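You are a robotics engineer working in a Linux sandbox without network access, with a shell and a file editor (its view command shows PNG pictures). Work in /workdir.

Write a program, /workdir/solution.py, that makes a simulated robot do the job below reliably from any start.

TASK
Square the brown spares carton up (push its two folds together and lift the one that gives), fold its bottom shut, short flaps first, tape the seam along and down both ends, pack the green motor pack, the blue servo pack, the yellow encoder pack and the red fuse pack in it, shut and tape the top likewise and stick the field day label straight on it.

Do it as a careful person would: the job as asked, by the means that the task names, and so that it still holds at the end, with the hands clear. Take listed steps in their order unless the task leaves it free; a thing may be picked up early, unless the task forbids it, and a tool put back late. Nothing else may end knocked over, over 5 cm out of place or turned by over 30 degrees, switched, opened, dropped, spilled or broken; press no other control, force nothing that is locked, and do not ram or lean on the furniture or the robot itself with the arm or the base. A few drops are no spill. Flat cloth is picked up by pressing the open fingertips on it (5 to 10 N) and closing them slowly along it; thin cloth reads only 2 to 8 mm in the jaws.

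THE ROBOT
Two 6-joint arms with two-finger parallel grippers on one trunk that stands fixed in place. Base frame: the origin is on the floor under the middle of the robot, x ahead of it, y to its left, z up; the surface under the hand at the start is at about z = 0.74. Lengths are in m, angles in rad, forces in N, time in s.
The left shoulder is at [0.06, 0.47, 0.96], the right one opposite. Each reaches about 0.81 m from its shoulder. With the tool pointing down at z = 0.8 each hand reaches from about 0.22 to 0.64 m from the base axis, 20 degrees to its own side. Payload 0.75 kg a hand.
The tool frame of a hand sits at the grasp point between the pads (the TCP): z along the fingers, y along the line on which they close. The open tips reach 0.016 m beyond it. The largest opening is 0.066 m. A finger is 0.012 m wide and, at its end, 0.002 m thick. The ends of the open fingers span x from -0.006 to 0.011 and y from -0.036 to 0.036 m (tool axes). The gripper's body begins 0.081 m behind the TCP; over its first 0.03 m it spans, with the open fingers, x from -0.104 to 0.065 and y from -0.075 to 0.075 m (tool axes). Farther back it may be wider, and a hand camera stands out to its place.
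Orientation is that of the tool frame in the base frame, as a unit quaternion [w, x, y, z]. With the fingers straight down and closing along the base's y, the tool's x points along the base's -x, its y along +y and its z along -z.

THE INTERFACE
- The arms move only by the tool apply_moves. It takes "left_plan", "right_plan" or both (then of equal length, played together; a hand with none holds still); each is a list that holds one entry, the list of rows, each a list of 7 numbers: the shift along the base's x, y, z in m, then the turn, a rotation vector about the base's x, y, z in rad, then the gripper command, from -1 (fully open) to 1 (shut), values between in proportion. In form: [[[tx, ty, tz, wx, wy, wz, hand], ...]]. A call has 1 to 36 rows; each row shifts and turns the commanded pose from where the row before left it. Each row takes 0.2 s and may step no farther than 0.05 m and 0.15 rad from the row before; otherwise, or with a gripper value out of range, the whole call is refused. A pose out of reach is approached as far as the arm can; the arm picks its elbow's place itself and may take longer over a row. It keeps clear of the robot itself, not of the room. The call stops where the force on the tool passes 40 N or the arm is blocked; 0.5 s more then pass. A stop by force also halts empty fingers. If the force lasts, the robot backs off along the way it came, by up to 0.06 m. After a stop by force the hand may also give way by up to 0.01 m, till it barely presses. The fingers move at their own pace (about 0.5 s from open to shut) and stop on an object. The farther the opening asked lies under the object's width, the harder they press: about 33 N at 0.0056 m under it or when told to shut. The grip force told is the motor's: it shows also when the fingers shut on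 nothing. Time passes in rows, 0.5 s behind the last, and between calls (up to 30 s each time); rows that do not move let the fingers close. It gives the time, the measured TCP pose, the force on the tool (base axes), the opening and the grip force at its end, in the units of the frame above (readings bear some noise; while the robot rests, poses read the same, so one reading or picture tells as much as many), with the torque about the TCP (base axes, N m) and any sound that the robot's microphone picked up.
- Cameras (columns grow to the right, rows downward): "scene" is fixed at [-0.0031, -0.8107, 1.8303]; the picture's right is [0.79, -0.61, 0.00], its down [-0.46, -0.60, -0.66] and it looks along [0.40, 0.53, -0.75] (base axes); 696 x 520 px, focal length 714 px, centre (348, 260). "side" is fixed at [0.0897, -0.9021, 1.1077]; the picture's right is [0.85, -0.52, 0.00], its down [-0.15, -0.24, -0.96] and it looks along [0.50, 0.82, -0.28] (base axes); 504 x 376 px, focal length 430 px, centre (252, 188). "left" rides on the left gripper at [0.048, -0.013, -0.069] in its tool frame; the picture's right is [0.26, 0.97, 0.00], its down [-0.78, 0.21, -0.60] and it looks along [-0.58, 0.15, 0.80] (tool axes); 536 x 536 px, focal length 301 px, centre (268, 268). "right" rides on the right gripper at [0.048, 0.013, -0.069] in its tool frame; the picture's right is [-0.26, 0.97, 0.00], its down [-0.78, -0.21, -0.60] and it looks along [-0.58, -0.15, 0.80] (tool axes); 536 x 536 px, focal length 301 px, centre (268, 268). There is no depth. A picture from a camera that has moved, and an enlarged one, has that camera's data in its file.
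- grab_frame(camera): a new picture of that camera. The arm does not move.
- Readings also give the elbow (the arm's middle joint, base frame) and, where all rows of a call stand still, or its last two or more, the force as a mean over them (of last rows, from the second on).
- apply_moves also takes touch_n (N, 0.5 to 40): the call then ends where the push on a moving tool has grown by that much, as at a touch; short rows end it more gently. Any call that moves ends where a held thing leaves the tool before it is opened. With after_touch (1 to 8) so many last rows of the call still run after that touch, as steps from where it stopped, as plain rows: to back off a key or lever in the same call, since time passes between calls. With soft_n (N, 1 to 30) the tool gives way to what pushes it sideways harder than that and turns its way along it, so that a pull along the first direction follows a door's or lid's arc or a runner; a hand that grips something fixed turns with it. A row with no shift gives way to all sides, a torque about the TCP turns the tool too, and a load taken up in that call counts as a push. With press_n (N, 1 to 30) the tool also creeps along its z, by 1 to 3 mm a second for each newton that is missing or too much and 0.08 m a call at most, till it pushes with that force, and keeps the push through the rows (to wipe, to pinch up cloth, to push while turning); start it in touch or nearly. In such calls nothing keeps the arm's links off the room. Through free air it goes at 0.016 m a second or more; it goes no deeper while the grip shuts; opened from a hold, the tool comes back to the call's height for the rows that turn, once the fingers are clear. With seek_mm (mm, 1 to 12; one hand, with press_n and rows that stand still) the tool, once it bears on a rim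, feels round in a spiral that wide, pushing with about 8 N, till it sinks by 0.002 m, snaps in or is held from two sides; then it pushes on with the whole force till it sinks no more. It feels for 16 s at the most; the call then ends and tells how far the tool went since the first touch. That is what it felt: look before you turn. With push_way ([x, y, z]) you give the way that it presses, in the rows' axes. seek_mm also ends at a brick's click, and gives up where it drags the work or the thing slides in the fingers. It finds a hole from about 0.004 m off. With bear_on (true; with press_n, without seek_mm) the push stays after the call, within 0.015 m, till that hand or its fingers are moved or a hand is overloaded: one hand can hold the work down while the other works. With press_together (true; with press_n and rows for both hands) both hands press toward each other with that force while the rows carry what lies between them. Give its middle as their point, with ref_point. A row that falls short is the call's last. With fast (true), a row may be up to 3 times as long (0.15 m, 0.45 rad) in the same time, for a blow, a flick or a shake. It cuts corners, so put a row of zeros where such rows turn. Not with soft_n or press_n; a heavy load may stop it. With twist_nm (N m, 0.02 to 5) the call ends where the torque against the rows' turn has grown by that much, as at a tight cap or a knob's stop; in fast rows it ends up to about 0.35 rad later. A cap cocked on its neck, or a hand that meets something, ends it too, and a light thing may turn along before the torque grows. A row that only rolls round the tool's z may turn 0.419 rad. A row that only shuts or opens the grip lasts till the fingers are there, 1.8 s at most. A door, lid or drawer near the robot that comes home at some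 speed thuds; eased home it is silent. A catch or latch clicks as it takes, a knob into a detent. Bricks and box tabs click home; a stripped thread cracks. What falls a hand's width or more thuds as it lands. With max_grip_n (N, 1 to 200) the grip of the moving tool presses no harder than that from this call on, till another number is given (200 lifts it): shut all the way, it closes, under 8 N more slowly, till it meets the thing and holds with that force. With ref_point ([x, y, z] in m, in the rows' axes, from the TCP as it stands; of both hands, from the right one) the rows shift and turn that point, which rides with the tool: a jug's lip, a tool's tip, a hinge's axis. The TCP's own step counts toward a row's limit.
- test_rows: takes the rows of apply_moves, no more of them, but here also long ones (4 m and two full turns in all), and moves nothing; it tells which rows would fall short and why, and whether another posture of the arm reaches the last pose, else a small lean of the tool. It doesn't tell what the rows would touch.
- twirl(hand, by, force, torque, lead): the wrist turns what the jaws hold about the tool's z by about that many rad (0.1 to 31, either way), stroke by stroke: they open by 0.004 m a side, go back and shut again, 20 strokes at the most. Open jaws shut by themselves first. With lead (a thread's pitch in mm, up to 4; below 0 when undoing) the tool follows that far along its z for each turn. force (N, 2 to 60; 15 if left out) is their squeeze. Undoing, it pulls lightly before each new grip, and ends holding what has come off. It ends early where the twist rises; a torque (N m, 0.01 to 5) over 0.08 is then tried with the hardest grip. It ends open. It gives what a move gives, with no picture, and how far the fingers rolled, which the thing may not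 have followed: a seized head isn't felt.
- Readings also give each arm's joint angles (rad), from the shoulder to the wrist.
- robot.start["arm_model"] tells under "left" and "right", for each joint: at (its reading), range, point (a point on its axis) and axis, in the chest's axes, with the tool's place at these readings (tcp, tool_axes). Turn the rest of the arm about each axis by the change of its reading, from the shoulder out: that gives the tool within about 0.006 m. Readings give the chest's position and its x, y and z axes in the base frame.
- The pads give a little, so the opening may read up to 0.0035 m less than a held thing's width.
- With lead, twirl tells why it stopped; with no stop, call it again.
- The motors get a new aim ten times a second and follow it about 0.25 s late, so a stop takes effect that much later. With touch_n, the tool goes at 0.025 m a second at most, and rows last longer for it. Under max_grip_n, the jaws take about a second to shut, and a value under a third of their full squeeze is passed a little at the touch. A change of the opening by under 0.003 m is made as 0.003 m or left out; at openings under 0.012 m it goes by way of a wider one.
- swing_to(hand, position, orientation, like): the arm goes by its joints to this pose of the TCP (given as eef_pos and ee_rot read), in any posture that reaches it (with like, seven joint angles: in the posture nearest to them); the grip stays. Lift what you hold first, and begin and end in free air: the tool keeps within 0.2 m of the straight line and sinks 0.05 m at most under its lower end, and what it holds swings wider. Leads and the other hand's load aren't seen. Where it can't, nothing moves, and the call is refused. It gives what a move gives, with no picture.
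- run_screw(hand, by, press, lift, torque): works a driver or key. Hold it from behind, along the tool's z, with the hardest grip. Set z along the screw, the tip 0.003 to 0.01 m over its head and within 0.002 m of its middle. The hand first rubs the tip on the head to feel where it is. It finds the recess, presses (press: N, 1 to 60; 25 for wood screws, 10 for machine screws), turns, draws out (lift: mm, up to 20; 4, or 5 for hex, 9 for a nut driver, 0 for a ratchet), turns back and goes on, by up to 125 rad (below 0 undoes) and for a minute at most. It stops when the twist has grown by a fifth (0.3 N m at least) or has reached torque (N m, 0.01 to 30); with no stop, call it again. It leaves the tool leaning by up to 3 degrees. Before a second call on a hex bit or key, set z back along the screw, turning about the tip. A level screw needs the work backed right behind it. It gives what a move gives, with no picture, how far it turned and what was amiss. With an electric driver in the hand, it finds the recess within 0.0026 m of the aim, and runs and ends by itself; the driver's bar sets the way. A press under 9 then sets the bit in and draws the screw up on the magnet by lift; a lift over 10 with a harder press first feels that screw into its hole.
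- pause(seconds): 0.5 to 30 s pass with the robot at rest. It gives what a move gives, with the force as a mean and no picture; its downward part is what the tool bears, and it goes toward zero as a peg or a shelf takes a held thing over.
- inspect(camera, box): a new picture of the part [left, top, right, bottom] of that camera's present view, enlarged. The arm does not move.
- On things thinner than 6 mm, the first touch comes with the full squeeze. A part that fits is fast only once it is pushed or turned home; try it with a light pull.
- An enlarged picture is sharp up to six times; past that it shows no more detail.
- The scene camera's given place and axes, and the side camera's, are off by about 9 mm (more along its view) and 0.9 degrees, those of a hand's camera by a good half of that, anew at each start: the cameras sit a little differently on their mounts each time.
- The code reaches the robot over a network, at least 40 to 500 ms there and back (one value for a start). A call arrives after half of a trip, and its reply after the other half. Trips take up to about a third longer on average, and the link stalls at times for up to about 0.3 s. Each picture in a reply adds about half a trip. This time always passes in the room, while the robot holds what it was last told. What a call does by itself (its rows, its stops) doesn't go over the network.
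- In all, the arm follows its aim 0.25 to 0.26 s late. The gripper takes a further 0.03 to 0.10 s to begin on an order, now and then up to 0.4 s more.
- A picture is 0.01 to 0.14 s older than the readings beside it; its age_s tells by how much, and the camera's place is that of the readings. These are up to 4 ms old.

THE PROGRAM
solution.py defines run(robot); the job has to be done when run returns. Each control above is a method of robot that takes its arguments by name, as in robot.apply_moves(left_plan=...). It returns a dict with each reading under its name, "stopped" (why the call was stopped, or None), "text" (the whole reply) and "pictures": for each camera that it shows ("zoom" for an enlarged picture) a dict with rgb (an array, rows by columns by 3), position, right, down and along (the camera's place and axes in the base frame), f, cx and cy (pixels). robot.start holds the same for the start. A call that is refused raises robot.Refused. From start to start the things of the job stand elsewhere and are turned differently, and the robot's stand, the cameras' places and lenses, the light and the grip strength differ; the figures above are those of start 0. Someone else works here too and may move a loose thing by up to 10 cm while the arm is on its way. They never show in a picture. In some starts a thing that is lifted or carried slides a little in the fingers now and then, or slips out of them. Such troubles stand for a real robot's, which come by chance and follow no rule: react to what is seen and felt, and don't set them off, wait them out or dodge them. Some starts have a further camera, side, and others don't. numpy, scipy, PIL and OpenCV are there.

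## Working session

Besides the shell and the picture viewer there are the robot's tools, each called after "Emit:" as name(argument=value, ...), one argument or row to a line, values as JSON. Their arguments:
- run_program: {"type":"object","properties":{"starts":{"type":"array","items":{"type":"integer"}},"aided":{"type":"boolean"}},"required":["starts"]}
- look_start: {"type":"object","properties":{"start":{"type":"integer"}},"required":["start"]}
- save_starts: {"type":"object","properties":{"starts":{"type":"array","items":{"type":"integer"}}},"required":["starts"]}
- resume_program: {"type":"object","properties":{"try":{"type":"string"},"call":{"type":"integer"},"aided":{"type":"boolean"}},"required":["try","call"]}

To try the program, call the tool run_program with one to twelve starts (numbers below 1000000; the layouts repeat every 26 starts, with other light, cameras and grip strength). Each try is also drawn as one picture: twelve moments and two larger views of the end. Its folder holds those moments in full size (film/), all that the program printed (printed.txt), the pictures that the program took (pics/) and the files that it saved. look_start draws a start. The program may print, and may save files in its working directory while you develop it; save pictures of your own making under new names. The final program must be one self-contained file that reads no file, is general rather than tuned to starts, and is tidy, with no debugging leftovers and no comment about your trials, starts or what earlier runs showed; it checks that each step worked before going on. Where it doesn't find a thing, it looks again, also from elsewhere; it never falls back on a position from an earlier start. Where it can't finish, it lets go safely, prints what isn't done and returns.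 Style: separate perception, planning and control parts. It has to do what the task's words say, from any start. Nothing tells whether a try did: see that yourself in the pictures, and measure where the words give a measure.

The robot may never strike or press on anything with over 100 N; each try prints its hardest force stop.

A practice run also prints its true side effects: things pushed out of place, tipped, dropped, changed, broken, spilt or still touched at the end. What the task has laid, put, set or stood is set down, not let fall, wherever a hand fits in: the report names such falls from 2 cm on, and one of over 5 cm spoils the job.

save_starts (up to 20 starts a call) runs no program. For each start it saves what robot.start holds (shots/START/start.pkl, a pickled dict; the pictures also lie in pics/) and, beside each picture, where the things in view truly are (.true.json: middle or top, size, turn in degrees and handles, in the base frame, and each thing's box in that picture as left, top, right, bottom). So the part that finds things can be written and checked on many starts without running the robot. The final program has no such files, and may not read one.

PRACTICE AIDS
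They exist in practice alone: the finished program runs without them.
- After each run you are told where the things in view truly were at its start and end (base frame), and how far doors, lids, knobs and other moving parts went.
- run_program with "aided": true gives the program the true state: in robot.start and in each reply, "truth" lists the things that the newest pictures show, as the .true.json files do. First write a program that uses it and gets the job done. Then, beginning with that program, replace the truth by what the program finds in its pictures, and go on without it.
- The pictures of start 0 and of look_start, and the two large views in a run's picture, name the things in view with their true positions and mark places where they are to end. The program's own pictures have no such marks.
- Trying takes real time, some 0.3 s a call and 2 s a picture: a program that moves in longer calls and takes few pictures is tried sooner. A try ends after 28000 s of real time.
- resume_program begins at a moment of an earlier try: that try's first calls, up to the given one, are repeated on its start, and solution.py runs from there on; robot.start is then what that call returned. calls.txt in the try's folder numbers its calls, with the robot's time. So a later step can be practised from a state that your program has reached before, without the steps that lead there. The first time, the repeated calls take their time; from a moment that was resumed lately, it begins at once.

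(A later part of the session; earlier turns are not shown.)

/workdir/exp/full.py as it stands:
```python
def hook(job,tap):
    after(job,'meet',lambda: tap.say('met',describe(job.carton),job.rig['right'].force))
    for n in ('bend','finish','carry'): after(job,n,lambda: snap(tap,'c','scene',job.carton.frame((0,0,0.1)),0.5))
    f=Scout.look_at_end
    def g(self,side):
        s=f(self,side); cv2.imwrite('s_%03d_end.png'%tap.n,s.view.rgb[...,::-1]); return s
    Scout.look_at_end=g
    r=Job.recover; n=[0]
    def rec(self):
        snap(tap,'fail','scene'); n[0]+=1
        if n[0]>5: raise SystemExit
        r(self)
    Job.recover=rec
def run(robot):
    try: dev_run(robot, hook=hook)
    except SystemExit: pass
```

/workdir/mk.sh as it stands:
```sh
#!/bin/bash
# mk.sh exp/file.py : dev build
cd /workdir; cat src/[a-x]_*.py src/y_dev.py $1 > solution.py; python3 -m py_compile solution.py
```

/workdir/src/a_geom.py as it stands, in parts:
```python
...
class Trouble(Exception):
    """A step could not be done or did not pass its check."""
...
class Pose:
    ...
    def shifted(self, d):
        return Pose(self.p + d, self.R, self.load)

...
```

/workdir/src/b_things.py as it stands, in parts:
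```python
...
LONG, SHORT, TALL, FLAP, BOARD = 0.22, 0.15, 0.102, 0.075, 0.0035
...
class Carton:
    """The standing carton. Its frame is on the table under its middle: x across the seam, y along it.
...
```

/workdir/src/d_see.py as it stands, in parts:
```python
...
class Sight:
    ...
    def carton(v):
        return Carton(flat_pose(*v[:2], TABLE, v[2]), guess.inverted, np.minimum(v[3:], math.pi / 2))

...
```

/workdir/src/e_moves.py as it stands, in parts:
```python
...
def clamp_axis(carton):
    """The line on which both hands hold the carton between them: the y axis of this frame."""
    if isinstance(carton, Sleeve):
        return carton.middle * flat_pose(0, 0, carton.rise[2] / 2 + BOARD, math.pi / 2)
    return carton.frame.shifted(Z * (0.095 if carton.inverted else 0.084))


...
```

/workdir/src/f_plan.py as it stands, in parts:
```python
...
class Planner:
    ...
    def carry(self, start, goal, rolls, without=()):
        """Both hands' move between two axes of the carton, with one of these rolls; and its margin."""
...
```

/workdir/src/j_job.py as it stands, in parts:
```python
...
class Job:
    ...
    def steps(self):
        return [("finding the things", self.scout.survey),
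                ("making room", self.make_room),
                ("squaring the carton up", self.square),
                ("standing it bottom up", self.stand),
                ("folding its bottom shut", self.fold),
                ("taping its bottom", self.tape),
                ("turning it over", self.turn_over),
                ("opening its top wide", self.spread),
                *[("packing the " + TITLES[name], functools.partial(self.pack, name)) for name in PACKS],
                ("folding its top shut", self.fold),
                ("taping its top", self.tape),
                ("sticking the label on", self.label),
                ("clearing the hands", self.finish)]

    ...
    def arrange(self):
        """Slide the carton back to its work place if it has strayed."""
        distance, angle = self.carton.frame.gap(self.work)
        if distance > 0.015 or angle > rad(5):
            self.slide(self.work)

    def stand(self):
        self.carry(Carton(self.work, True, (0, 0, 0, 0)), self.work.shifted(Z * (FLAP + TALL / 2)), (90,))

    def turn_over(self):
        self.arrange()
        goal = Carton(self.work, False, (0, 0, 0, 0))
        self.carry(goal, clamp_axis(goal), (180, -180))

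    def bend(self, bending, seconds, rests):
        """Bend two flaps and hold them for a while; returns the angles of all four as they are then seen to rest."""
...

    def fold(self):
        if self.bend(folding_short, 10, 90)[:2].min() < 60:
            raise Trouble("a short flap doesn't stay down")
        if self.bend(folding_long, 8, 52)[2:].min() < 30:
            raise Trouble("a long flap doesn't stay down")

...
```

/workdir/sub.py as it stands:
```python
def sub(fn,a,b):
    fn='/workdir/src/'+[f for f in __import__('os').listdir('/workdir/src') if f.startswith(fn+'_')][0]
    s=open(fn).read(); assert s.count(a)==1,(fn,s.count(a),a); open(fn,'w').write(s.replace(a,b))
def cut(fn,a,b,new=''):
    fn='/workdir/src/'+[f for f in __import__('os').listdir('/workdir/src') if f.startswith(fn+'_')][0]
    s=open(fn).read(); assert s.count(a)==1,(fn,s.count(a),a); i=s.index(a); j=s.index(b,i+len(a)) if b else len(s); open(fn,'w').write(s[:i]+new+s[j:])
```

View /workdir/v/a.png

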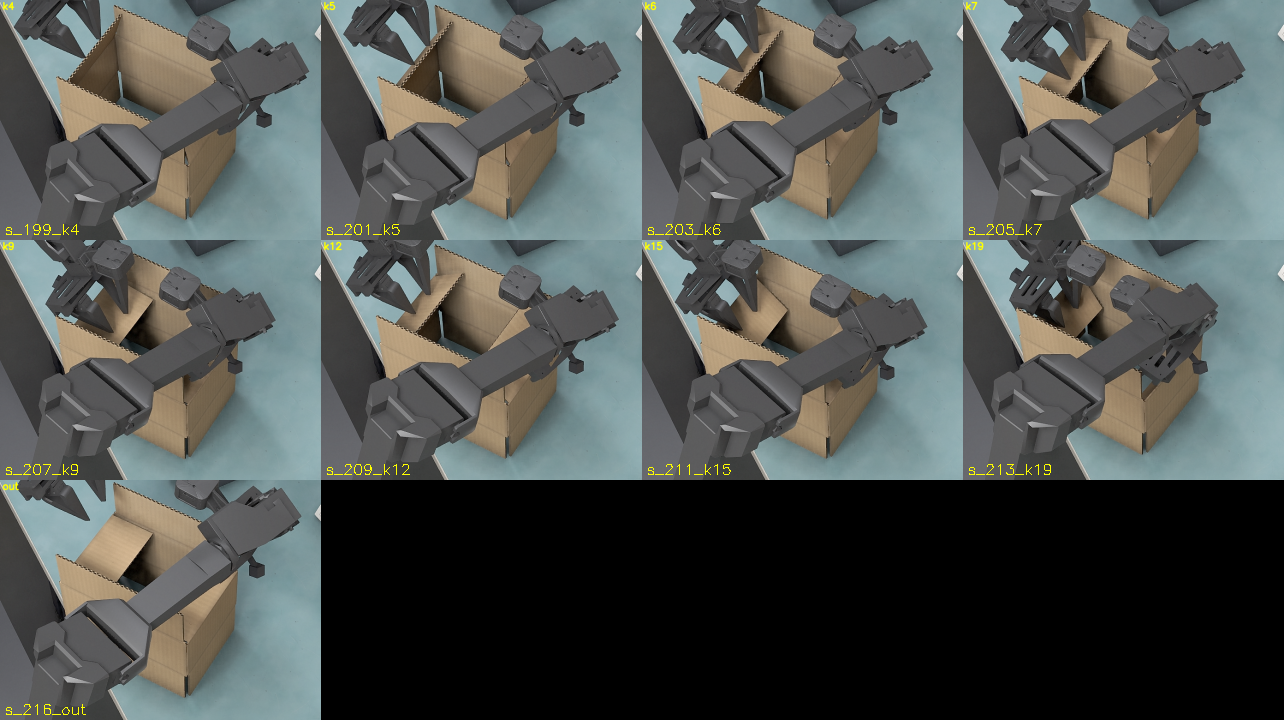

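```bash
cd /workdir && cat > /tmp/ed.py <<'EOF'
from sub import *
sub('j', '''                ("folding its bottom shut", self.fold),
''', '''                ("folding its short bottom flaps", self.fold_short),
                ("folding its long bottom flaps", self.fold_long),
''')
sub('j', '''                ("folding its top shut", self.fold),
''', '''                ("folding its short top flaps", self.fold_short),
                ("folding its long top flaps", self.fold_long),
''')
sub('j', '''    def fold(self):
        if self.bend(folding_short, 10, 90)[:2].min() < 60:
            raise Trouble("a short flap doesn't stay down")
''', '''    def fold_short(self):
        if self.bend(folding_short, 10, 90)[:2].min() < 60:
            raise Trouble("a short flap doesn't stay down")

    def fold_long(self):
''')
sub('j', '''        self.carry(Carton(self.work, True, (0, 0, 0, 0)), self.work.shifted(Z * (FLAP + TALL / 2)), (90,))

    def turn_over(self):
        self.arrange()
        goal = Carton(self.work, False, (0, 0, 0, 0))
        self.carry(goal, clamp_axis(goal), (180, -180))
''', '''        if isinstance(self.carton, Sleeve):
            self.carry(Carton(self.work, True, (0, 0, 0, 0)), self.work.shifted(Z * (FLAP + TALL / 2)), (90,))

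    def turn_over(self):
        if self.carton.inverted:
            self.arrange()
            goal = Carton(self.work, False, (0, 0, 0, 0))
            self.carry(goal, clamp_axis(goal), (180, -180))
''')
EOF
PYTHONPATH=. python3 /tmp/ed.py; free -m; cat dry.sh; cat src/d_see.py
```

```text
               total        used        free      shared  buff/cache   available
Mem:            3984         366        3513          13         330        3618
Swap:              0           0           0
cd /workdir; export OMP_NUM_THREADS=1 OPENBLAS_NUM_THREADS=1; python3 dry2.py ${1:-0 2 3 5 8 9} > /tmp/a.txt 2>&1 & python3 dry2.py ${2:-11 12 13 17 20 24} > /tmp/b.txt 2>&1; wait; cat /tmp/a.txt /tmp/b.txt | cut -c1-260


# ======================================================================
# Perception: colours and shapes
# ======================================================================

MAT_COLOUR = vec(112, 140, 139)

# Hue (degrees), its tolerance and the least saturation, in the plane of log(red/green) and log(blue/green).
HUES = {"green": (214, 16, 0.33), "blue": (132, 26, 0.27), "yellow": (275, 12, 0.45), "red": (353, 24, 0.38),
        "brown": (299, 30, 0.17), "orange": (295, 16, 0.62), "mat": (183, 24, 0.09)}


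def ramp(values, width):
    return np.clip(0.5 + values / width, 0, 1)


def white_balance(views):
    """The gains that give the mat its usual colour in these pictures of one camera."""
    pixels = np.concatenate([view.rgb[::4, ::4][view.clear[::4, ::4] > 0] for view in views]) + 2.0
    red, blue = np.log(pixels[:, [0, 2]] / pixels[:, [1]]).T
    mat = (np.abs(red + 0.23) < 0.14) & (np.abs(blue) < 0.15) & (pixels[:, 1] > 70)
    return MAT_COLOUR / np.median(pixels[mat], 0) if mat.sum() > 200 else np.ones(3)


class Sight:
    """A placed picture, read as how far each pixel is of each colour. Only the maps that were used last are kept."""

    def __init__(self, view, gains):
        self.view, self.gains = view, gains.astype(np.float32)

    @functools.lru_cache(10)
    def tones(self):
        """Each pixel's hue, saturation and light."""
        rgb = (cv2.GaussianBlur(self.view.rgb.astype(np.float32), (0, 0), 0.7) + 2) * self.gains
        red, blue = np.log(rgb[..., 0] / rgb[..., 1]), np.log(rgb[..., 2] / rgb[..., 1])
        return np.degrees(np.arctan2(blue, red)), np.hypot(red, blue), rgb.max(2) / float(MAT_COLOUR.max())

    @property
    def saturation(self):
        return self.tones()[1]

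    @property
    def light(self):
        return self.tones()[2]

    @functools.lru_cache(20)
    def colour(self, name):
        hues, saturation, light = self.tones()
        if name == "white":
            share = ramp(0.16 - saturation, 0.06) * ramp(light - 1.25, 0.2)
        elif name == "bench":
            share = ramp(0.07 - saturation, 0.03) * ramp(0.3 - np.abs(light - 1.0), 0.1)
        else:
            hue, tolerance, least = HUES[name]
            share = (ramp(tolerance - np.abs(wrap(hues - hue, 360)), 8) * ramp(saturation - least, least / 2)
                     * ramp(light - 0.2, 0.1))
            if name == "mat":
                share *= ramp(0.42 - saturation, 0.06) * ramp(light - 0.4, 0.1)
        return (share * self.view.clear).astype(np.float32)

    @functools.lru_cache(32)
    def evidence(self, name):
        """From 1 where a thing of this colour shows, to -1 where the table does. Print on it counts half."""
        own, mat = self.colour(name), self.colour("mat")
        if name == "white":
            own = cv2.morphologyEx(own, cv2.MORPH_CLOSE, np.ones((9, 9)))
        elif name in PACKS:
            own = np.maximum(own, 0.5 * enclosed(own > 0.5) * (1 - mat))
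        against = np.maximum(np.maximum(mat, 0.5 * self.colour("bench")), 0.25)
        signed = (own - against * np.clip(1 - 2 * own, 0, 1) ** 0.5) * self.view.clear
        return cv2.GaussianBlur(signed.astype(np.float32), (0, 0), 1.3)


def enclosed(mask):
    """The convex hulls of a mask's patches."""
    hulls = np.zeros(mask.shape, np.uint8)
    joined = cv2.morphologyEx(mask.astype(np.uint8), cv2.MORPH_CLOSE, np.ones((5, 5)))
    for outline in cv2.findContours(joined, cv2.RETR_EXTERNAL, cv2.CHAIN_APPROX_SIMPLE)[0]:
        cv2.fillConvexPoly(hulls, cv2.convexHull(outline), 1)
    return hulls


def silhouette(view, pieces):
    """What convex pieces cover in a picture: the slices of their window and a mask of it."""
    local = [view.pose.inv()(points) for points in pieces]
    outlines = [view.centre + view.f * p[:, :2] / np.maximum(p[:, 2:], 0.004) for p in local if p[:, 2].max() > 0.01]
    every = np.concatenate(outlines or [np.zeros((1, 2))])
    low, high = (np.clip(corner, 0, view.clear.shape[::-1]).astype(int) for corner in (every.min(0), every.max(0) + 2))
    mask = np.zeros((high - low)[::-1], np.uint8)
    if mask.size:
        for outline in outlines:
            cv2.fillConvexPoly(mask, cv2.convexHull(((outline - low) * 16).astype(np.int32)), 1, shift=4)
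    return (slice(low[1], high[1]), slice(low[0], high[0])), mask


def covered(sights, pieces, image):
    """The sum over all pictures of image(sight) within the pieces' silhouette."""
    total = 0.0
    for sight in sights:
        window, mask = silhouette(sight.view, pieces)
        if mask.size:
            total += float(np.einsum("ij,ij->", image(sight)[window], mask))
    return total


def share(sights, pieces, image):
    """The mean of image(sight) over the pieces' silhouettes."""
    return covered(sights, pieces, image) / max(covered(sights, pieces, lambda s: s.view.clear.astype(np.float32)), 50)


def best_sights(sights, pieces, count):
    """The pictures that show most of the pieces."""
    areas = [covered([sight], pieces, lambda s: s.view.clear.astype(np.float32)) for sight in sights]
    return [sights[k] for k in np.argsort(areas)[::-1][:count] if areas[k] > 100]


def climb(score, start, steps, halvings=5):
    """Pattern search for the values with the best score."""
    best, steps = np.array(start, float), np.array(steps, float)
    top = score(best)
    for _ in range(halvings + 1):
        for _ in range(12):
            before = best
            for step in np.diag(steps):
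                for trial in (best + step, best - step):
                    if (value := score(trial)) > top:
                        best, top = trial, value
                        break
            if best is before:
                break
            if (value := score(2 * best - before)) > top:
                best, top = 2 * best - before, value
        steps = steps / 2
    return best


def fit_shape(sights, colour, shape, start, steps, count=6):
    """The values for which shape(values), a list of convex pieces, covers the colour best; and how well (0 to 1)."""
    sights = best_sights(sights, shape(start), count)
    values = climb(lambda v: covered(sights, shape(v), lambda s: s.evidence(colour)), start, steps)
    return values, share(sights, shape(values), lambda s: s.evidence(colour))


# The part of the table that the arms can reach, as a frame and its half sizes.
WORK_AREA = flat_pose(0.48, -0.1, TABLE, 0), 0.28, 0.75


def seen_from_above(sights, points, image):
    """The mean of image(sight) at points over the pictures that show them, and the number of those."""
    total, count = np.zeros(points.shape[:2]), np.zeros(points.shape[:2])
    for sight in sights:
        view = sight.view
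        way = view.pose.p - points
        shown = view.sample(points, view.clear) * (way[..., 2] > 0.3 * np.linalg.norm(way, axis=2))
        shown = shown * (way @ view.pose.R[:, 2] < 0)
        total += shown * view.sample(points, image(sight))
        count += shown
    return total / np.maximum(count, 1), count


def likely_places(sights, colour, size, height, count=3, step=0.004):
    """Where a rectangle of this colour may lie at a height over the table: the best (x, y, yaw)."""
    area, half_x, half_y = WORK_AREA
    points = grid(area.shifted(Z * height), half_x, half_y, step)
    mean, shown = seen_from_above(sights, points, lambda s: s.evidence(colour))
    mean = (mean * shown / (shown + 0.5)).astype(np.float32)
    near = np.minimum(*(np.hypot(points[..., 0] - 0.06, points[..., 1] - y) for y in (0.47, -0.47))) < 0.76
    half = step * round((norm(size[:2]) / 2 + 0.015) / step)
    cells = grid(Pose(), half, half, step)
    yaws, scores = np.radians(np.arange(-90, 90, 7.5)), []
    for yaw in yaws:
        distance = Block(flat_pose(0, 0, 0, yaw), (size[0], size[1], 1)).distance(cells)
        inside, ring = distance < 0, (distance > 0.005) & (distance < 0.015)
        scores.append(cv2.filter2D(mean, -1, inside / inside.sum())
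                      - 0.7 * cv2.filter2D(np.maximum(mean, 0), -1, ring / ring.sum()))
    score, turned, places = np.max(scores, 0) * near * (points[..., 0] < 0.7), np.argmax(scores, 0), []
    while len(places) < count and score.max() > 0.1:
        cell = np.unravel_index(score.argmax(), score.shape)
        places.append((*points[cell][:2], yaws[turned[cell]]))
        score[np.linalg.norm(points - points[cell], axis=2) < 0.7 * size[0]] = 0
    return places


# ======================================================================
# Perception: the things. Each finder returns None where the pictures don't show its thing.
# ======================================================================


def find_pack(sights, name):
    """The pack as a block on the table, on whichever face it lies; the block's x is its longer side."""
    a, b, c = PACKS[name]
    found = []
    for place in likely_places(sights, name, (a, b), c / 2, 5):
        near = best_sights(sights, [standing_on(TABLE, (a, b, c), *place).corners()], 5)
        fits = []
        for (size, favour), spun in itertools.product((((a, b, c), 1.0), ((a, c, b), 0.92), ((b, c, a), 0.9)), range(4)):
            values, _ = fit_shape(near, name, lambda v: [standing_on(TABLE, size, *v).corners()],
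                                  place + Z * spun * math.pi / 4, (0.006, 0.006, 0.15))
            block = standing_on(TABLE, size, *values)
            fits.append((favour * covered(near, [block.corners()], lambda s: s.evidence(name)), block))
        block = max(fits, key=lambda fit: fit[0])[1]
        quality = share(near, [block.corners()], lambda s: s.evidence(name))
        printed = share(near, [block.corners()], lambda s: s.view.clear * ramp(0.3 - s.saturation, 0.1)
                        * ramp(s.light - 0.6, 0.2) * (1 - s.colour("mat")))
        if quality > 0.3 and printed > 0.1:
            found.append((quality, block))
    return max(found, key=lambda fit: fit[0])[1] if found else None


def find_flat_carton(sights):
    """The flat carton. The slits between its upper flaps tell which way round it lies."""
    def fitted(start):
        return fit_shape(sights, "brown", lambda v: Sleeve.flat(*v).pieces(), start, (0.008, 0.008, 0.06), 8)

    for place in likely_places(sights, "brown", (LONG + SHORT, TALL + 2 * FLAP), 0.005, 2, 0.008):
        values, quality = fitted(place)
        if quality > 0.7:
            values = min((values, values + Z * math.pi), key=lambda v: slit_light(sights, Sleeve.flat(*v).frame))
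            return Sleeve.flat(*fitted(values)[0])
    return None


def slit_light(sights, frame):
    darkest = []
    for y in (-0.09, 0.09):
        points = grid(frame * Pose((SHORT - LONG / 2, y, 0.01)), 0.012, 0.02, 0.001)
        mean, shown = seen_from_above(sights, points, lambda s: s.light)
        if shown.min() > 0:
            darkest.append(mean.mean(0).min() / np.median(mean))
    return min(darkest, default=1.0)


def find_sleeve(sights, guess):
    """The lying carton near a guess."""
    def sleeve(v):
        angle = float(np.clip(v[3], FLAT, rad(135)))
        return Sleeve(flat_pose(*v[:2], TABLE, v[2]) * Pose(-X * SHORT / 2 * math.cos(angle)), angle)

    starts = [Sleeve(guess.frame, angle) for angle in (FLAT, rad(35), rad(88))]
    fits = [fit_shape(sights, "brown", lambda v: sleeve(v).pieces(), (*start.middle.p[:2], start.frame.yaw, start.angle),
                      (0.012, 0.012, 0.08, 0.15)) for start in starts]
    values, quality = max(fits, key=lambda fit: covered(sights, sleeve(fit[0]).pieces(), lambda s: s.evidence("brown")))
    return sleeve(values) if quality > 0.6 else None


def find_carton(sights, guess):
    """The standing carton near a guess. Flaps that its outline doesn't show keep about their guessed angles."""
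    def carton(v):
        return Carton(flat_pose(*v[:2], TABLE, v[2]), guess.inverted, np.minimum(v[3:], math.pi / 2))

    def fitted(start):
        return fit_shape(sights, "brown", lambda v: carton(v).pieces(), start, (0.012, 0.012, 0.08) + (0.15,) * 4)

    def score(v):
        return covered(sights, carton(v).pieces(), lambda s: s.evidence("brown"))

    sights = best_sights(sights, guess.pieces(), 6)
    values, quality = fitted((*guess.frame.p[:2], guess.frame.yaw, *guess.flaps))
    for flap in np.eye(7)[3:]:
        trial = max((values + flap * (rad(angle) - values) for angle in range(-90, 91, 20)), key=score)
        if score(trial) > 1.01 * score(values):
            values, quality = fitted(trial)
    return carton(values) if quality > 0.6 else None


def find_gun(sights):
    """The lying tape gun, from its red hub and handle."""
    def gun(v):
        return Gun(flat_pose(*v[:2], TABLE + GUN_LEVEL, v[2]) * Pose(-GUN_HUB))

    found = []
    for x, y, _ in likely_places(sights, "red", (0.065, 0.065), GUN_LEVEL + 0.026, 4):
        roll = [drum(Pose((x, y, TABLE)), 0, 0, 0.054, 0, 0.054)]
        near = best_sights(sights, roll, 6)
        if share(near, roll, lambda s: s.colour("orange")) > 0.25:
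            yaw = max(np.radians(range(0, 360, 6)),
                      key=lambda yaw: covered(near, gun((x, y, yaw)).pieces(), lambda s: s.colour("red")))
            found.append(fit_shape(near, "red", lambda v: gun(v).pieces(), (x, y, yaw), (0.004, 0.004, 0.05)))
    values, quality = max(found, key=lambda fit: fit[1], default=(None, 0))
    return gun(values) if quality > 0.45 else None


def find_held_gun(sights, guess):
    """The tape gun in the hand near a guess. It can tip and slide only along the faces that the jaws hold."""
    def gun(v):
        return Gun(guess.frame * Pose((v[0], 0, v[1]), turn(Y, v[2])))

    def score(v):
        return (covered(sights, gun(v).pieces(), lambda s: s.evidence("red"))
                + covered(sights, [gun(v).roll()], lambda s: s.evidence("orange")))

    found = gun(max((climb(score, (0, 0, tip), (0.004, 0.004, 0.03)) for tip in (-0.12, 0, 0.12)), key=score))
    return found if share(sights, found.pieces(), lambda s: s.colour("red")) > 0.25 else None


def find_feeder(sights):
    """The feeder with its label; its dark top shows beyond the label's stuck end."""
    level = TABLE + FEEDER_HEIGHT
    found = []
    for place in likely_places(sights, "white", LABEL, FEEDER_HEIGHT, 5):
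        (x, y, yaw), quality = fit_shape(sights, "white", lambda v: [standing_on(level, LABEL, *v).corners()], place,
                                         (0.004, 0.004, 0.08))
        for frame in (flat_pose(x, y, level, yaw + k) for k in (0, math.pi)):
            beyond = grid(frame * Pose((0.068, 0, 0)), 0.012, 0.025, 0.004)
            dark = seen_from_above(sights, beyond, lambda s: ramp(0.7 - s.light, 0.2))[0].mean()
            if quality > 0.45 and dark > 0.6:
                found.append((quality + dark, Feeder(frame)))
    return max(found, key=lambda fit: fit[0])[1] if found else None


def tape_shown(sight, carton, side):
    """Whether tape, which is of a fuller colour than the card beside it, covers one half of the seam and its end."""
    stations = [(y, 0) for y in (0.01, 0.04, 0.07, 0.1)] + [(END, -0.015), (END, -0.03)]
    points = carton.frame([[(x, SIGN[side] * y, carton.top + z) for x in (-0.056, -0.048, -0.006, 0.006, 0.048, 0.056)]
                           for y, z in stations])
    fullness = sight.view.sample(points, cv2.blur(sight.saturation, (5, 5)))
    fullness[sight.view.sample(points, sight.view.clear) == 0] = np.nan
    return bool((np.fmin(*fullness[:, 2:4].T) - np.fmin.reduce(fullness[:, [0, 1, 4, 5]], 1) > 0.15).all())


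def shown_in_place(sights, colour, thing):
    """Whether the pictures show a thing where it is taken to be, and no better anywhere near by."""
    pivot = Pose(middle(thing))
    pieces = [pivot.inv()(piece) for piece in thing.pieces()]

    def shape(v):
        return [(pivot * flat_pose(*v[:2], 0, v[2]))(piece) for piece in pieces]

    near = best_sights(sights, thing.pieces(), 3)
    best = fit_shape(near, colour, shape, (0, 0, 0), (0.02, 0.02, 0.1))[1]
    return share(near, thing.pieces(), lambda s: s.evidence(colour)) > max(0.3, best - 0.12)


def table_edge(sights):
    """The x of the table's front edge."""
    points = grid(flat_pose(0.32, -0.1, TABLE, 0), 0.14, 0.35, 0.002)
    mat = seen_from_above(sights, points, lambda s: s.colour("mat"))[0] > 0.3
    return float(np.percentile(points[0, mat.argmax(1), 0][mat.any(1)], 30))


def clutter(sights, edge, known, step=0.01):
    """Points that fill whatever stands on the table besides the known blocks: the room that no picture sees through."""
    area, half_x, half_y = WORK_AREA
    ground = grid(area, half_x, half_y, step / 2)
    bare = seen_from_above(sights, ground, lambda s: np.maximum(s.colour("mat"), s.colour("bench")))[0]
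    taken = (bare < 0.3) & (ground[..., 0] > edge + 0.012)
    for block in known:
        level = np.dstack([ground[..., :2], np.full(taken.shape, block.pose.p[2])])
        taken &= block.distance(level) > 0.012 + 0.3 * block.size[2]
    taken = cv2.morphologyEx(taken.astype(np.uint8), cv2.MORPH_OPEN, np.ones((2, 2)))

    @functools.cache
    def clear_through(sight):
        """How sure it is that the table shows, in per cent."""
        pixels = np.dstack(np.meshgrid(*map(np.arange, sight.light.shape[::-1])))
        cells = (sight.view.on_level(pixels, TABLE) - ground[0, 0])[..., :2] * (1, -1) / (step / 2)
        behind = cv2.remap(bare, cells.astype(np.float32), None, cv2.INTER_NEAREST) > 0.5
        return (100 * (sight.colour("mat") > 0.85) + 30 * sight.colour("bench") * behind).astype(np.uint8)

    columns, points = ground[::2, ::2][taken[::2, ::2] > 0][None], []
    for height in np.arange(0, 0.28, step):
        if columns.size:
            points.append(columns[0] + Z * height)
            through, count = seen_from_above(sights, columns + Z * (height + step), clear_through)
            columns = columns[:, (count * through)[0] < 80]
    return np.concatenate(points or [np.zeros((1, 3))])
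```

```bash
cd /workdir && time bash dry.sh "0 9" "2 5"; ./mk.sh exp/full.py
```

```text
0 ok 905 96 (-0.005, ['fold_long', 'bend']) (np.float64(0.25), ['tape', 'run_tape']) lrllllll cpu17
9 ok 956 108 (-0.005, ['fold_long', 'bend']) (np.float64(0.27), ['tape', 'run_tape']) lrllll cpu34
2 ok 919 99 (-0.005, ['fold_long', 'bend']) (np.float64(0.26), ['run_tape', 'reach']) lrllllll cpu32
5 ok 948 103 (-0.005, ['fold_long', 'bend']) (np.float64(0.27), ['tape', 'run_tape']) lrllllll cpu27
real	0m58.602s
user	1m48.523s
sys	0m0.191s
```

Emit:
run_program(
  starts=[0,1,2,3,4,5,6,7,9],
  aided=true,
)

```text
start 0: the program ran to its end; ended at 369 s after 246 calls; force stops 0; side effects: none; picture: runs/085_start0/film.png
truly, at the start (base frame, m): green motor pack middle [0.368, -0.038, 0.76], turned -35.0 degrees; brown spares carton inside top [0.482, -0.208, 0.818], turned -84.0 degrees; blue servo pack middle [0.516, -0.033, 0.757], turned 90.0 degrees; yellow encoder pack middle [0.45, 0.188, 0.759], turned 167.0 degrees; red fuse pack middle [0.363, 0.071, 0.752], turned -14.0 degrees; field day label middle [0.581, 0.077, 0.815], turned -91.0 degrees; brown spares carton back bottom flap middle [0.455, -0.362, 0.751], turned to 0.0 degrees (shut 90.0, open 0.0); brown spares carton right bottom flap middle [0.463, -0.397, 0.744], turned to -0.0 degrees (shut 90.0, open 0.0); brown spares carton back wall middle [0.543, -0.352, 0.751], turned to 178.0 degrees (shut 90.0, open 0.0); brown spares carton right wall middle [0.547, -0.387, 0.744], turned to 2.0 degrees (shut 90.0, open 0.0); brown spares carton front bottom flap middle [0.438, -0.213, 0.742], turned to 0.0 degrees (shut 90.0, open 0.0); brown spares carton left bottom flap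 middle [0.438, -0.178, 0.748], turned to 0.0 degrees (shut 90.0, open 0.0); label feeder middle [0.617, 0.076, 0.777], turned -91.0 degrees; brown spares carton back top flap middle [0.631, -0.342, 0.751], turned to 0.0 degrees (shut 90.0, open 0.0); brown spares carton right top flap middle [0.631, -0.378, 0.744], turned to -0.0 degrees (shut 90.0, open 0.0); brown spares carton left wall middle [0.522, -0.168, 0.748], turned to 2.0 degrees (shut 90.0, open 0.0)
truly, at the end (base frame, m): brown spares carton middle [0.427, -0.398, 0.895], turned -105.0 degrees; green motor pack middle [0.421, 0.301, 0.76], turned -25.0 degrees; brown spares carton inside top [0.471, -0.409, 0.819], turned -105.0 degrees; blue servo pack middle [0.343, 0.42, 0.757], turned 170.0 degrees; yellow encoder pack middle [0.45, 0.188, 0.759], turned 167.0 degrees; red fuse pack middle [0.461, 0.404, 0.752], turned 170.0 degrees; field day label middle [0.581, 0.077, 0.815], turned -91.0 degrees; brown spares carton front top flap middle [0.342, -0.375, 0.894], turned to 1.5 degrees (shut 90.0, open 0.0); brown spares carton left top flap middle [0.373, -0.272, 0.818], turned to 1.0 degrees (shut 90.0, open 0.0); brown spares carton front bottom flap middle [0.513, -0.42, 0.888], turned to 10.7 degrees (shut 90.0, open 0.0); brown spares carton left wall middle [0.455, -0.293, 0.818], turned to 87.7 degrees (shut 90.0, open 0.0); brown spares carton right top flap middle [0.316, -0.487, 0.819], turned to 1.2 degrees (shut 90.0, open 0.0); brown spares carton left bottom flap middle [0.492, -0.342, 0.82], turned to 87.2 degrees (shut 90.0, open 0.0); brown spares carton right wall middle [0.398, -0.509, 0.818], turned to 87.7 degrees (shut 90.0, open 0.0)
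truly, parts that move: brown spares carton back bottom flap turns from 90 (shut) to 0 (open) degrees: 0 at the start, -1.6 to 5 on the way, 1.2 at the end; brown spares carton right bottom flap turns from 90 (shut) to 0 (open) degrees: -0 at the start, -0 to 130.9 on the way, 78.5 at the end; brown spares carton back wall turns from 90 (shut) to 0 (open) degrees: 178 at the start, 45 to 178 on the way, 91.6 at the end; brown spares carton right wall turns from 90 (shut) to 0 (open) degrees: 2 at the start, 2 to 135 on the way, 87.7 at the end; brown spares carton front bottom flap turns from 90 (shut) to 0 (open) degrees: 0 at the start, 0 to 26 on the way, 10.7 at the end; brown spares carton left bottom flap turns from 90 (shut) to 0 (open) degrees: 0 at the start, 0 to 147.1 on the way, 87.2 at the end; brown spares carton back top flap turns from 90 (shut) to 0 (open) degrees: 0 at the start, -0.8 to 13.7 on the way, 13.7 at the end; brown spares carton right top flap turns from 90 (shut) to 0 (open) degrees: -0 at the start, -0 to 1.2 on the way, 1.2 at the end
Trouble in folding its long bottom flaps: stopped in row 15 (left hand): the arm was blocked; the commanded pose is now the measured one.
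Trouble in folding its long bottom flaps: there is no room or no reach to fold a flap.
Trouble in folding its long bottom flaps: there is no room or no reach to carry the carton.
Trouble in folding its long bottom flaps: there is no room or no reach to carry the carton.
Trouble in folding its long bottom flaps: there is no room or no reach to carry the carton.
FAILED at 5 246

start 1: the program ran to its end; ended at 403 s after 241 calls; force stops 0; side effects: none; picture: runs/085_start1/film.png
truly, at the start (base frame, m): brown spares carton middle [0.507, -0.142, 0.742], turned -87.0 degrees; green motor pack middle [0.399, 0.133, 0.76], turned -77.0 degrees; brown spares carton inside top [0.463, -0.144, 0.818], turned -87.0 degrees; blue servo pack middle [0.413, 0.015, 0.757], turned 4.0 degrees; yellow encoder pack middle [0.511, 0.115, 0.759], turned 103.0 degrees; red fuse pack middle [0.51, 0.272, 0.752], turned -162.0 degrees; field day label middle [0.644, 0.137, 0.815], turned -95.0 degrees; brown spares carton left bottom flap middle [0.421, -0.111, 0.748], turned to 0.0 degrees (shut 90.0, open 0.0); brown spares carton front bottom flap middle [0.418, -0.146, 0.742], turned to 0.0 degrees (shut 90.0, open 0.0); brown spares carton left wall middle [0.506, -0.107, 0.748], turned to 2.0 degrees (shut 90.0, open 0.0); brown spares carton back bottom flap middle [0.425, -0.296, 0.751], turned to 0.0 degrees (shut 90.0, open 0.0); brown spares carton right bottom flap middle [0.431, -0.33, 0.744], turned to -0.0 degrees (shut 90.0, open 0.0); label feeder middle [0.68, 0.133, 0.777], turned -95.0 degrees; brown spares carton left top flap middle [0.59, -0.103, 0.748], turned to 0.0 degrees (shut 90.0, open 0.0); brown spares carton back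 wall middle [0.514, -0.292, 0.751], turned to 178.0 degrees (shut 90.0, open 0.0)
truly, at the end (base frame, m): brown spares carton middle [0.376, -0.205, 0.866], turned -43.0 degrees; green motor pack middle [0.419, 0.359, 0.76], turned -17.0 degrees; brown spares carton inside top [0.428, -0.149, 0.911], turned -43.0 degrees; blue servo pack middle [0.419, 0.458, 0.757], turned -2.0 degrees; yellow encoder pack middle [0.517, 0.441, 0.759], turned 176.0 degrees; red fuse pack middle [0.51, 0.272, 0.752], turned -162.0 degrees; field day label middle [0.644, 0.137, 0.815], turned -95.0 degrees; brown spares carton left bottom flap middle [0.375, -0.101, 0.913], turned to 90.0 degrees (shut 90.0, open 0.0); brown spares carton front bottom flap middle [0.397, -0.183, 0.94], turned to 52.8 degrees (shut 90.0, open 0.0); brown spares carton left wall middle [0.348, -0.074, 0.866], turned to 88.1 degrees (shut 90.0, open 0.0); brown spares carton back bottom flap middle [0.463, -0.118, 0.94], turned to 52.8 degrees (shut 90.0, open 0.0); brown spares carton right bottom flap middle [0.485, -0.2, 0.914], turned to 88.5 degrees (shut 90.0, open 0.0); brown spares carton back wall middle [0.484, -0.096, 0.866], turned to 91.9 degrees (shut 90.0, open 0.0); brown spares carton left top flap middle [0.348, -0.074, 0.782], turned to -0.0 degrees (shut 90.0, open 0.0); brown spares carton right wall middle [0.512, -0.226, 0.866], turned to 88.1 degrees (shut 90.0, open 0.0); brown spares carton back top flap middle [0.483, -0.096, 0.778], turned to 1.1 degrees (shut 90.0, open 0.0)
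truly, parts that move: brown spares carton left bottom flap turns from 90 (shut) to 0 (open) degrees: 0 at the start, 0 to 148.5 on the way, 90 at the end; brown spares carton front bottom flap turns from 90 (shut) to 0 (open) degrees: 0 at the start, -0.8 to 90.3 on the way, 52.8 at the end; brown spares carton left wall turns from 90 (shut) to 0 (open) degrees: 2 at the start, 2 to 135 on the way, 88.1 at the end; brown spares carton back bottom flap turns from 90 (shut) to 0 (open) degrees: 0 at the start, -1.8 to 90.3 on the way, 52.8 at the end; brown spares carton right bottom flap turns from 90 (shut) to 0 (open) degrees: -0 at the start, -0 to 141.9 on the way, 88.5 at the end; brown spares carton left top flap turns from 90 (shut) to 0 (open) degrees: 0 at the start, 0 to 0 on the way, -0 at the end; brown spares carton back wall turns from 90 (shut) to 0 (open) degrees: 178 at the start, 45 to 178 on the way, 91.9 at the end; brown spares carton right wall turns from 90 (shut) to 0 (open) degrees: 2 at the start, 2 to 135 on the way, 88.1 at the end
Trouble in making room: stopped in row 1 (left hand): the held thing left the tool; the commanded pose is now the measured one.
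Trouble in taping its bottom: there is no room or no reach to carry the carton.
Trouble in taping its bottom: there is no room or no reach to carry the carton.
Trouble in taping its bottom: there is no room or no reach to carry the carton.
Trouble in taping its bottom: there is no room or no reach to carry the carton.
Trouble in taping its bottom: there is no room or no reach to carry the carton.

start 2: the program ran to its end; ended at 1005 s after 618 calls; force stops 0; side effects: sp encoder is still touched; picture: runs/085_start2/film.png
truly, at the start (base frame, m): brown spares carton middle [0.419, -0.161, 0.742], turned -74.0 degrees; green motor pack middle [0.448, 0.062, 0.76], turned -99.0 degrees; brown spares carton inside top [0.376, -0.173, 0.818], turned -74.0 degrees; blue servo pack middle [0.48, 0.187, 0.757], turned -167.0 degrees; yellow encoder pack middle [0.461, 0.271, 0.759], turned 45.0 degrees; red fuse pack middle [0.365, 0.214, 0.752], turned -3.0 degrees; field day label middle [0.604, 0.054, 0.815], turned -55.0 degrees; brown spares carton left wall middle [0.409, -0.128, 0.748], turned to 2.0 degrees (shut 90.0, open 0.0); brown spares carton left bottom flap middle [0.327, -0.15, 0.748], turned to 0.0 degrees (shut 90.0, open 0.0); brown spares carton front bottom flap middle [0.333, -0.185, 0.742], turned to 0.0 degrees (shut 90.0, open 0.0); brown spares carton left top flap middle [0.491, -0.105, 0.748], turned to 0.0 degrees (shut 90.0, open 0.0); brown spares carton front top flap middle [0.504, -0.137, 0.742], turned to 0.0 degrees (shut 90.0, open 0.0); brown spares carton back wall middle [0.459, -0.306, 0.751], turned to 178.0 degrees (shut 90.0, open 0.0); brown spares carton back bottom flap middle [0.374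, -0.33, 0.751], turned to 0.0 degrees (shut 90.0, open 0.0); brown spares carton back top flap middle [0.545, -0.282, 0.751], turned to 0.0 degrees (shut 90.0, open 0.0); brown spares carton right wall middle [0.469, -0.34, 0.744], turned to 2.0 degrees (shut 90.0, open 0.0)
truly, at the end (base frame, m): brown spares carton middle [0.46, -0.172, 0.792], turned -65.0 degrees; green motor pack middle [0.422, -0.19, 0.767], turned -64.0 degrees; brown spares carton inside top [0.39, -0.204, 0.748], turned -65.0 degrees; blue servo pack middle [0.358, -0.22, 0.76], turned 114.0 degrees; yellow encoder pack middle [0.351, 0.028, 0.771], turned 169.0 degrees; red fuse pack middle [0.361, 0.34, 0.752], turned 156.0 degrees; field day label middle [0.604, 0.054, 0.815], turned -55.0 degrees; brown spares carton left wall middle [0.344, -0.103, 0.792], turned to 89.6 degrees (shut 90.0, open 0.0); brown spares carton left top flap middle [0.344, -0.103, 0.877], turned to 0.3 degrees (shut 90.0, open 0.0); brown spares carton left bottom flap middle [0.36, -0.138, 0.746], turned to 89.8 degrees (shut 90.0, open 0.0); brown spares carton front bottom flap middle [0.425, -0.188, 0.742], turned to 90.2 degrees (shut 90.0, open 0.0); brown spares carton front top flap middle [0.492, -0.157, 0.857], turned to -68.9 degrees (shut 90.0, open 0.0); brown spares carton back bottom flap middle [0.355, -0.221, 0.742], turned to 90.0 degrees (shut 90.0, open 0.0); brown spares carton back wall middle [0.321, -0.237, 0.792], turned to 90.4 degrees (shut 90.0, open 0.0); label feeder middle [0.634, 0.075, 0.777], turned -55.0 degrees; brown spares carton back top flap middle [0.289, -0.251, 0.859], turned to -65.4 degrees (shut 90.0, open 0.0)
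truly, parts that move: brown spares carton left wall turns from 90 (shut) to 0 (open) degrees: 2 at the start, 2 to 135 on the way, 89.6 at the end; brown spares carton left bottom flap turns from 90 (shut) to 0 (open) degrees: 0 at the start, 0 to 148.5 on the way, 89.8 at the end; brown spares carton front bottom flap turns from 90 (shut) to 0 (open) degrees: 0 at the start, -0.6 to 90.3 on the way, 90.2 at the end; brown spares carton left top flap turns from 90 (shut) to 0 (open) degrees: 0 at the start, 0 to 0.4 on the way, 0.3 at the end; brown spares carton front top flap turns from 90 (shut) to 0 (open) degrees: 0 at the start, -121.7 to 1.2 on the way, -68.9 at the end; brown spares carton back wall turns from 90 (shut) to 0 (open) degrees: 178 at the start, 45 to 178 on the way, 90.4 at the end; brown spares carton back bottom flap turns from 90 (shut) to 0 (open) degrees: 0 at the start, -1.1 to 90.3 on the way, 90 at the end; brown spares carton back top flap turns from 90 (shut) to 0 (open) degrees: 0 at the start, -114.9 to 7.5 on the way, -65.4 at the end
Trouble in packing the yellow pack: the pack doesn't get down to its place.
Trouble in drawing clear: the pack doesn't get down to its place.
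Trouble in packing the yellow pack: the yellow pack is not to be seen.
Trouble in drawing clear: the pack doesn't get down to its place.
Trouble in packing the yellow pack: the yellow pack is not to be seen.
Trouble in drawing clear: the pack doesn't get down to its place.
Trouble in packing the yellow pack: the yellow pack is not to be seen.
Trouble in drawing clear: the pack doesn't get down to its place.
Trouble in packing the yellow pack: the yellow pack is not to be seen.
Trouble in drawing clear: the pack doesn't get down to its place.
FAILED at 11 618

start 3: the program ran to its end; ended at 1235 s after 735 calls; force stops 0; side effects: none; picture: runs/085_start3/film.png
truly, at the start (base frame, m): brown spares carton middle [0.514, -0.243, 0.742], turned -111.0 degrees; green motor pack middle [0.454, -0.068, 0.76], turned 173.0 degrees; brown spares carton inside top [0.472, -0.227, 0.818], turned -111.0 degrees; blue servo pack middle [0.48, 0.024, 0.757], turned -17.0 degrees; yellow encoder pack middle [0.357, 0.157, 0.759], turned 136.0 degrees; red fuse pack middle [0.363, 0.006, 0.752], turned -160.0 degrees; field day label middle [0.576, 0.003, 0.815], turned -75.0 degrees; brown spares carton back wall middle [0.46, -0.383, 0.751], turned to 178.0 degrees (shut 90.0, open 0.0); brown spares carton back bottom flap middle [0.377, -0.351, 0.751], turned to 0.0 degrees (shut 90.0, open 0.0); brown spares carton right wall middle [0.447, -0.416, 0.744], turned to 2.0 degrees (shut 90.0, open 0.0); brown spares carton back top flap middle [0.543, -0.415, 0.751], turned to 0.0 degrees (shut 90.0, open 0.0); brown spares carton right bottom flap middle [0.368, -0.385, 0.744], turned to -0.0 degrees (shut 90.0, open 0.0); brown spares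 carton right top flap middle [0.527, -0.446, 0.744], turned to -0.0 degrees (shut 90.0, open 0.0); brown spares carton left wall middle [0.526, -0.21, 0.748], turned to 2.0 degrees (shut 90.0, open 0.0); brown spares carton front bottom flap middle [0.431, -0.211, 0.742], turned to 0.0 degrees (shut 90.0, open 0.0); brown spares carton front top flap middle [0.597, -0.275, 0.742], turned to 0.0 degrees (shut 90.0, open 0.0)
truly, at the end (base frame, m): brown spares carton middle [0.389, 0.202, 0.792], turned -84.0 degrees; green motor pack middle [0.347, 0.191, 0.767], turned -84.0 degrees; brown spares carton inside top [0.312, 0.194, 0.748], turned -84.0 degrees; blue servo pack middle [0.282, 0.184, 0.76], turned 96.0 degrees; yellow encoder pack middle [0.284, 0.187, 0.796], turned -174.0 degrees; red fuse pack middle [0.352, 0.195, 0.799], turned -174.0 degrees; field day label middle [0.281, 0.165, 0.845], turned 8.0 degrees; brown spares carton left top flap middle [0.307, 0.265, 0.836], turned to 94.0 degrees (shut 90.0, open 0.0); brown spares carton front top flap middle [0.351, 0.198, 0.843], turned to 90.3 degrees (shut 90.0, open 0.0); brown spares carton left wall middle [0.301, 0.302, 0.792], turned to 87.5 degrees (shut 90.0, open 0.0); brown spares carton back top flap middle [0.274, 0.184, 0.843], turned to 90.4 degrees (shut 90.0, open 0.0); brown spares carton right top flap middle [0.318, 0.117, 0.836], turned to 94.2 degrees (shut 90.0, open 0.0); brown spares carton left bottom flap middle [0.307, 0.265, 0.745], turned to 89.8 degrees (shut 90.0, open 0.0); brown spares carton back wall middle [0.237, 0.18, 0.792], turned to 92.5 degrees (shut 90.0, open 0.0); brown spares carton front bottom flap middle [0.351, 0.198, 0.742], turned to 90.1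 degrees (shut 90.0, open 0.0); brown spares carton back bottom flap middle [0.275, 0.184, 0.742], turned to 90.1 degrees (shut 90.0, open 0.0)
truly, parts that move: brown spares carton back wall turns from 90 (shut) to 0 (open) degrees: 178 at the start, 45 to 178 on the way, 92.5 at the end; brown spares carton back bottom flap turns from 90 (shut) to 0 (open) degrees: 0 at the start, -0.7 to 90.4 on the way, 90.1 at the end; brown spares carton right wall turns from 90 (shut) to 0 (open) degrees: 2 at the start, 2 to 135 on the way, 87.5 at the end; brown spares carton back top flap turns from 90 (shut) to 0 (open) degrees: 0 at the start, -116.8 to 90.5 on the way, 90.4 at the end; brown spares carton right bottom flap turns from 90 (shut) to 0 (open) degrees: -0 at the start, -0 to 155 on the way, 89.8 at the end; brown spares carton right top flap turns from 90 (shut) to 0 (open) degrees: -0 at the start, -0.1 to 155.9 on the way, 94.2 at the end; brown spares carton left wall turns from 90 (shut) to 0 (open) degrees: 2 at the start, 2 to 135 on the way, 87.5 at the end; brown spares carton front bottom flap turns from 90 (shut) to 0 (open) degrees: 0 at the start, -0.5 to 90.4 on the way, 90.1 at the end
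Trouble in making room: stopped in row 5 (left hand): the held thing left the tool; the commanded pose is now the measured one.
Trouble in folding its long top flaps: a hand is held up on its way.
done 735 1235.0

start 4: the program ran to its end; ended at 1295 s after 704 calls; force stops 2, the hardest at 45 N; side effects: none; picture: runs/085_start4/film.png
truly, at the start (base frame, m): brown spares carton middle [0.477, -0.269, 0.742], turned -110.0 degrees; green motor pack middle [0.358, 0.073, 0.76], turned 117.0 degrees; brown spares carton inside top [0.435, -0.254, 0.818], turned -110.0 degrees; blue servo pack middle [0.44, -0.06, 0.757], turned 81.0 degrees; yellow encoder pack middle [0.45, 0.128, 0.759], turned 82.0 degrees; red fuse pack middle [0.325, -0.104, 0.752], turned 60.0 degrees; field day label middle [0.581, -0.025, 0.815], turned -64.0 degrees; brown spares carton back bottom flap middle [0.342, -0.38, 0.751], turned to 0.0 degrees (shut 90.0, open 0.0); brown spares carton back wall middle [0.426, -0.41, 0.751], turned to 178.0 degrees (shut 90.0, open 0.0); brown spares carton right bottom flap middle [0.334, -0.415, 0.744], turned to -0.0 degrees (shut 90.0, open 0.0); brown spares carton right wall middle [0.414, -0.444, 0.744], turned to 2.0 degrees (shut 90.0, open 0.0); brown spares carton front bottom flap middle [0.393, -0.239, 0.742], turned to 0.0 degrees (shut 90.0, open 0.0); brown spares carton back top flap middle [0.509, -0.44, 0.751], turned to 0.0 degrees (shut 90.0, open 0.0); brown spares carton left bottom flap middle [0.409, -0.207, 0.748], turned to 0.0 degrees (shut 90.0, open 0.0); brown spares carton left wall middle [0.489, -0.236, 0.748], turned to 2.0 degrees (shut 90.0, open 0.0); brown spares carton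 right top flap middle [0.494, -0.472, 0.744], turned to -0.0 degrees (shut 90.0, open 0.0)
truly, at the end (base frame, m): brown spares carton middle [0.364, -0.189, 0.742], turned -53.0 degrees; green motor pack middle [0.352, -0.213, 0.764], turned 130.0 degrees; brown spares carton inside top [0.329, -0.216, 0.818], turned -53.0 degrees; blue servo pack middle [0.346, -0.201, 0.808], turned 127.0 degrees; yellow encoder pack middle [0.468, -0.107, 0.762], turned 67.0 degrees; red fuse pack middle [0.374, -0.185, 0.776], turned 39.0 degrees; field day label middle [0.581, -0.025, 0.815], turned -64.0 degrees; brown spares carton back wall middle [0.363, -0.188, 0.895], turned to 89.4 degrees (shut 90.0, open 0.0); brown spares carton back top flap middle [0.434, -0.134, 0.892], turned to 5.1 degrees (shut 90.0, open 0.0); brown spares carton back bottom flap middle [0.323, -0.218, 0.857], turned to 89.8 degrees (shut 90.0, open 0.0); brown spares carton left top flap middle [0.36, -0.098, 0.819], turned to 82.5 degrees (shut 90.0, open 0.0); brown spares carton left bottom flap middle [0.282, -0.158, 0.819], turned to 89.7 degrees (shut 90.0, open 0.0); brown spares carton left wall middle [0.296, -0.099, 0.819], turned to 90.6 degrees (shut 90.0, open 0.0); brown spares carton right top flap middle [0.452, -0.215, 0.818], turned to 78.3 degrees (shut 90.0, open 0.0); brown spares carton right bottom flap middle [0.371, -0.275, 0.818], turned to 89.7 degrees (shut 90.0, open 0.0); brown spares carton right wall middle [0.431, -0.277, 0.819], turned to 90.6 degrees (shut 90.0, open 0.0)
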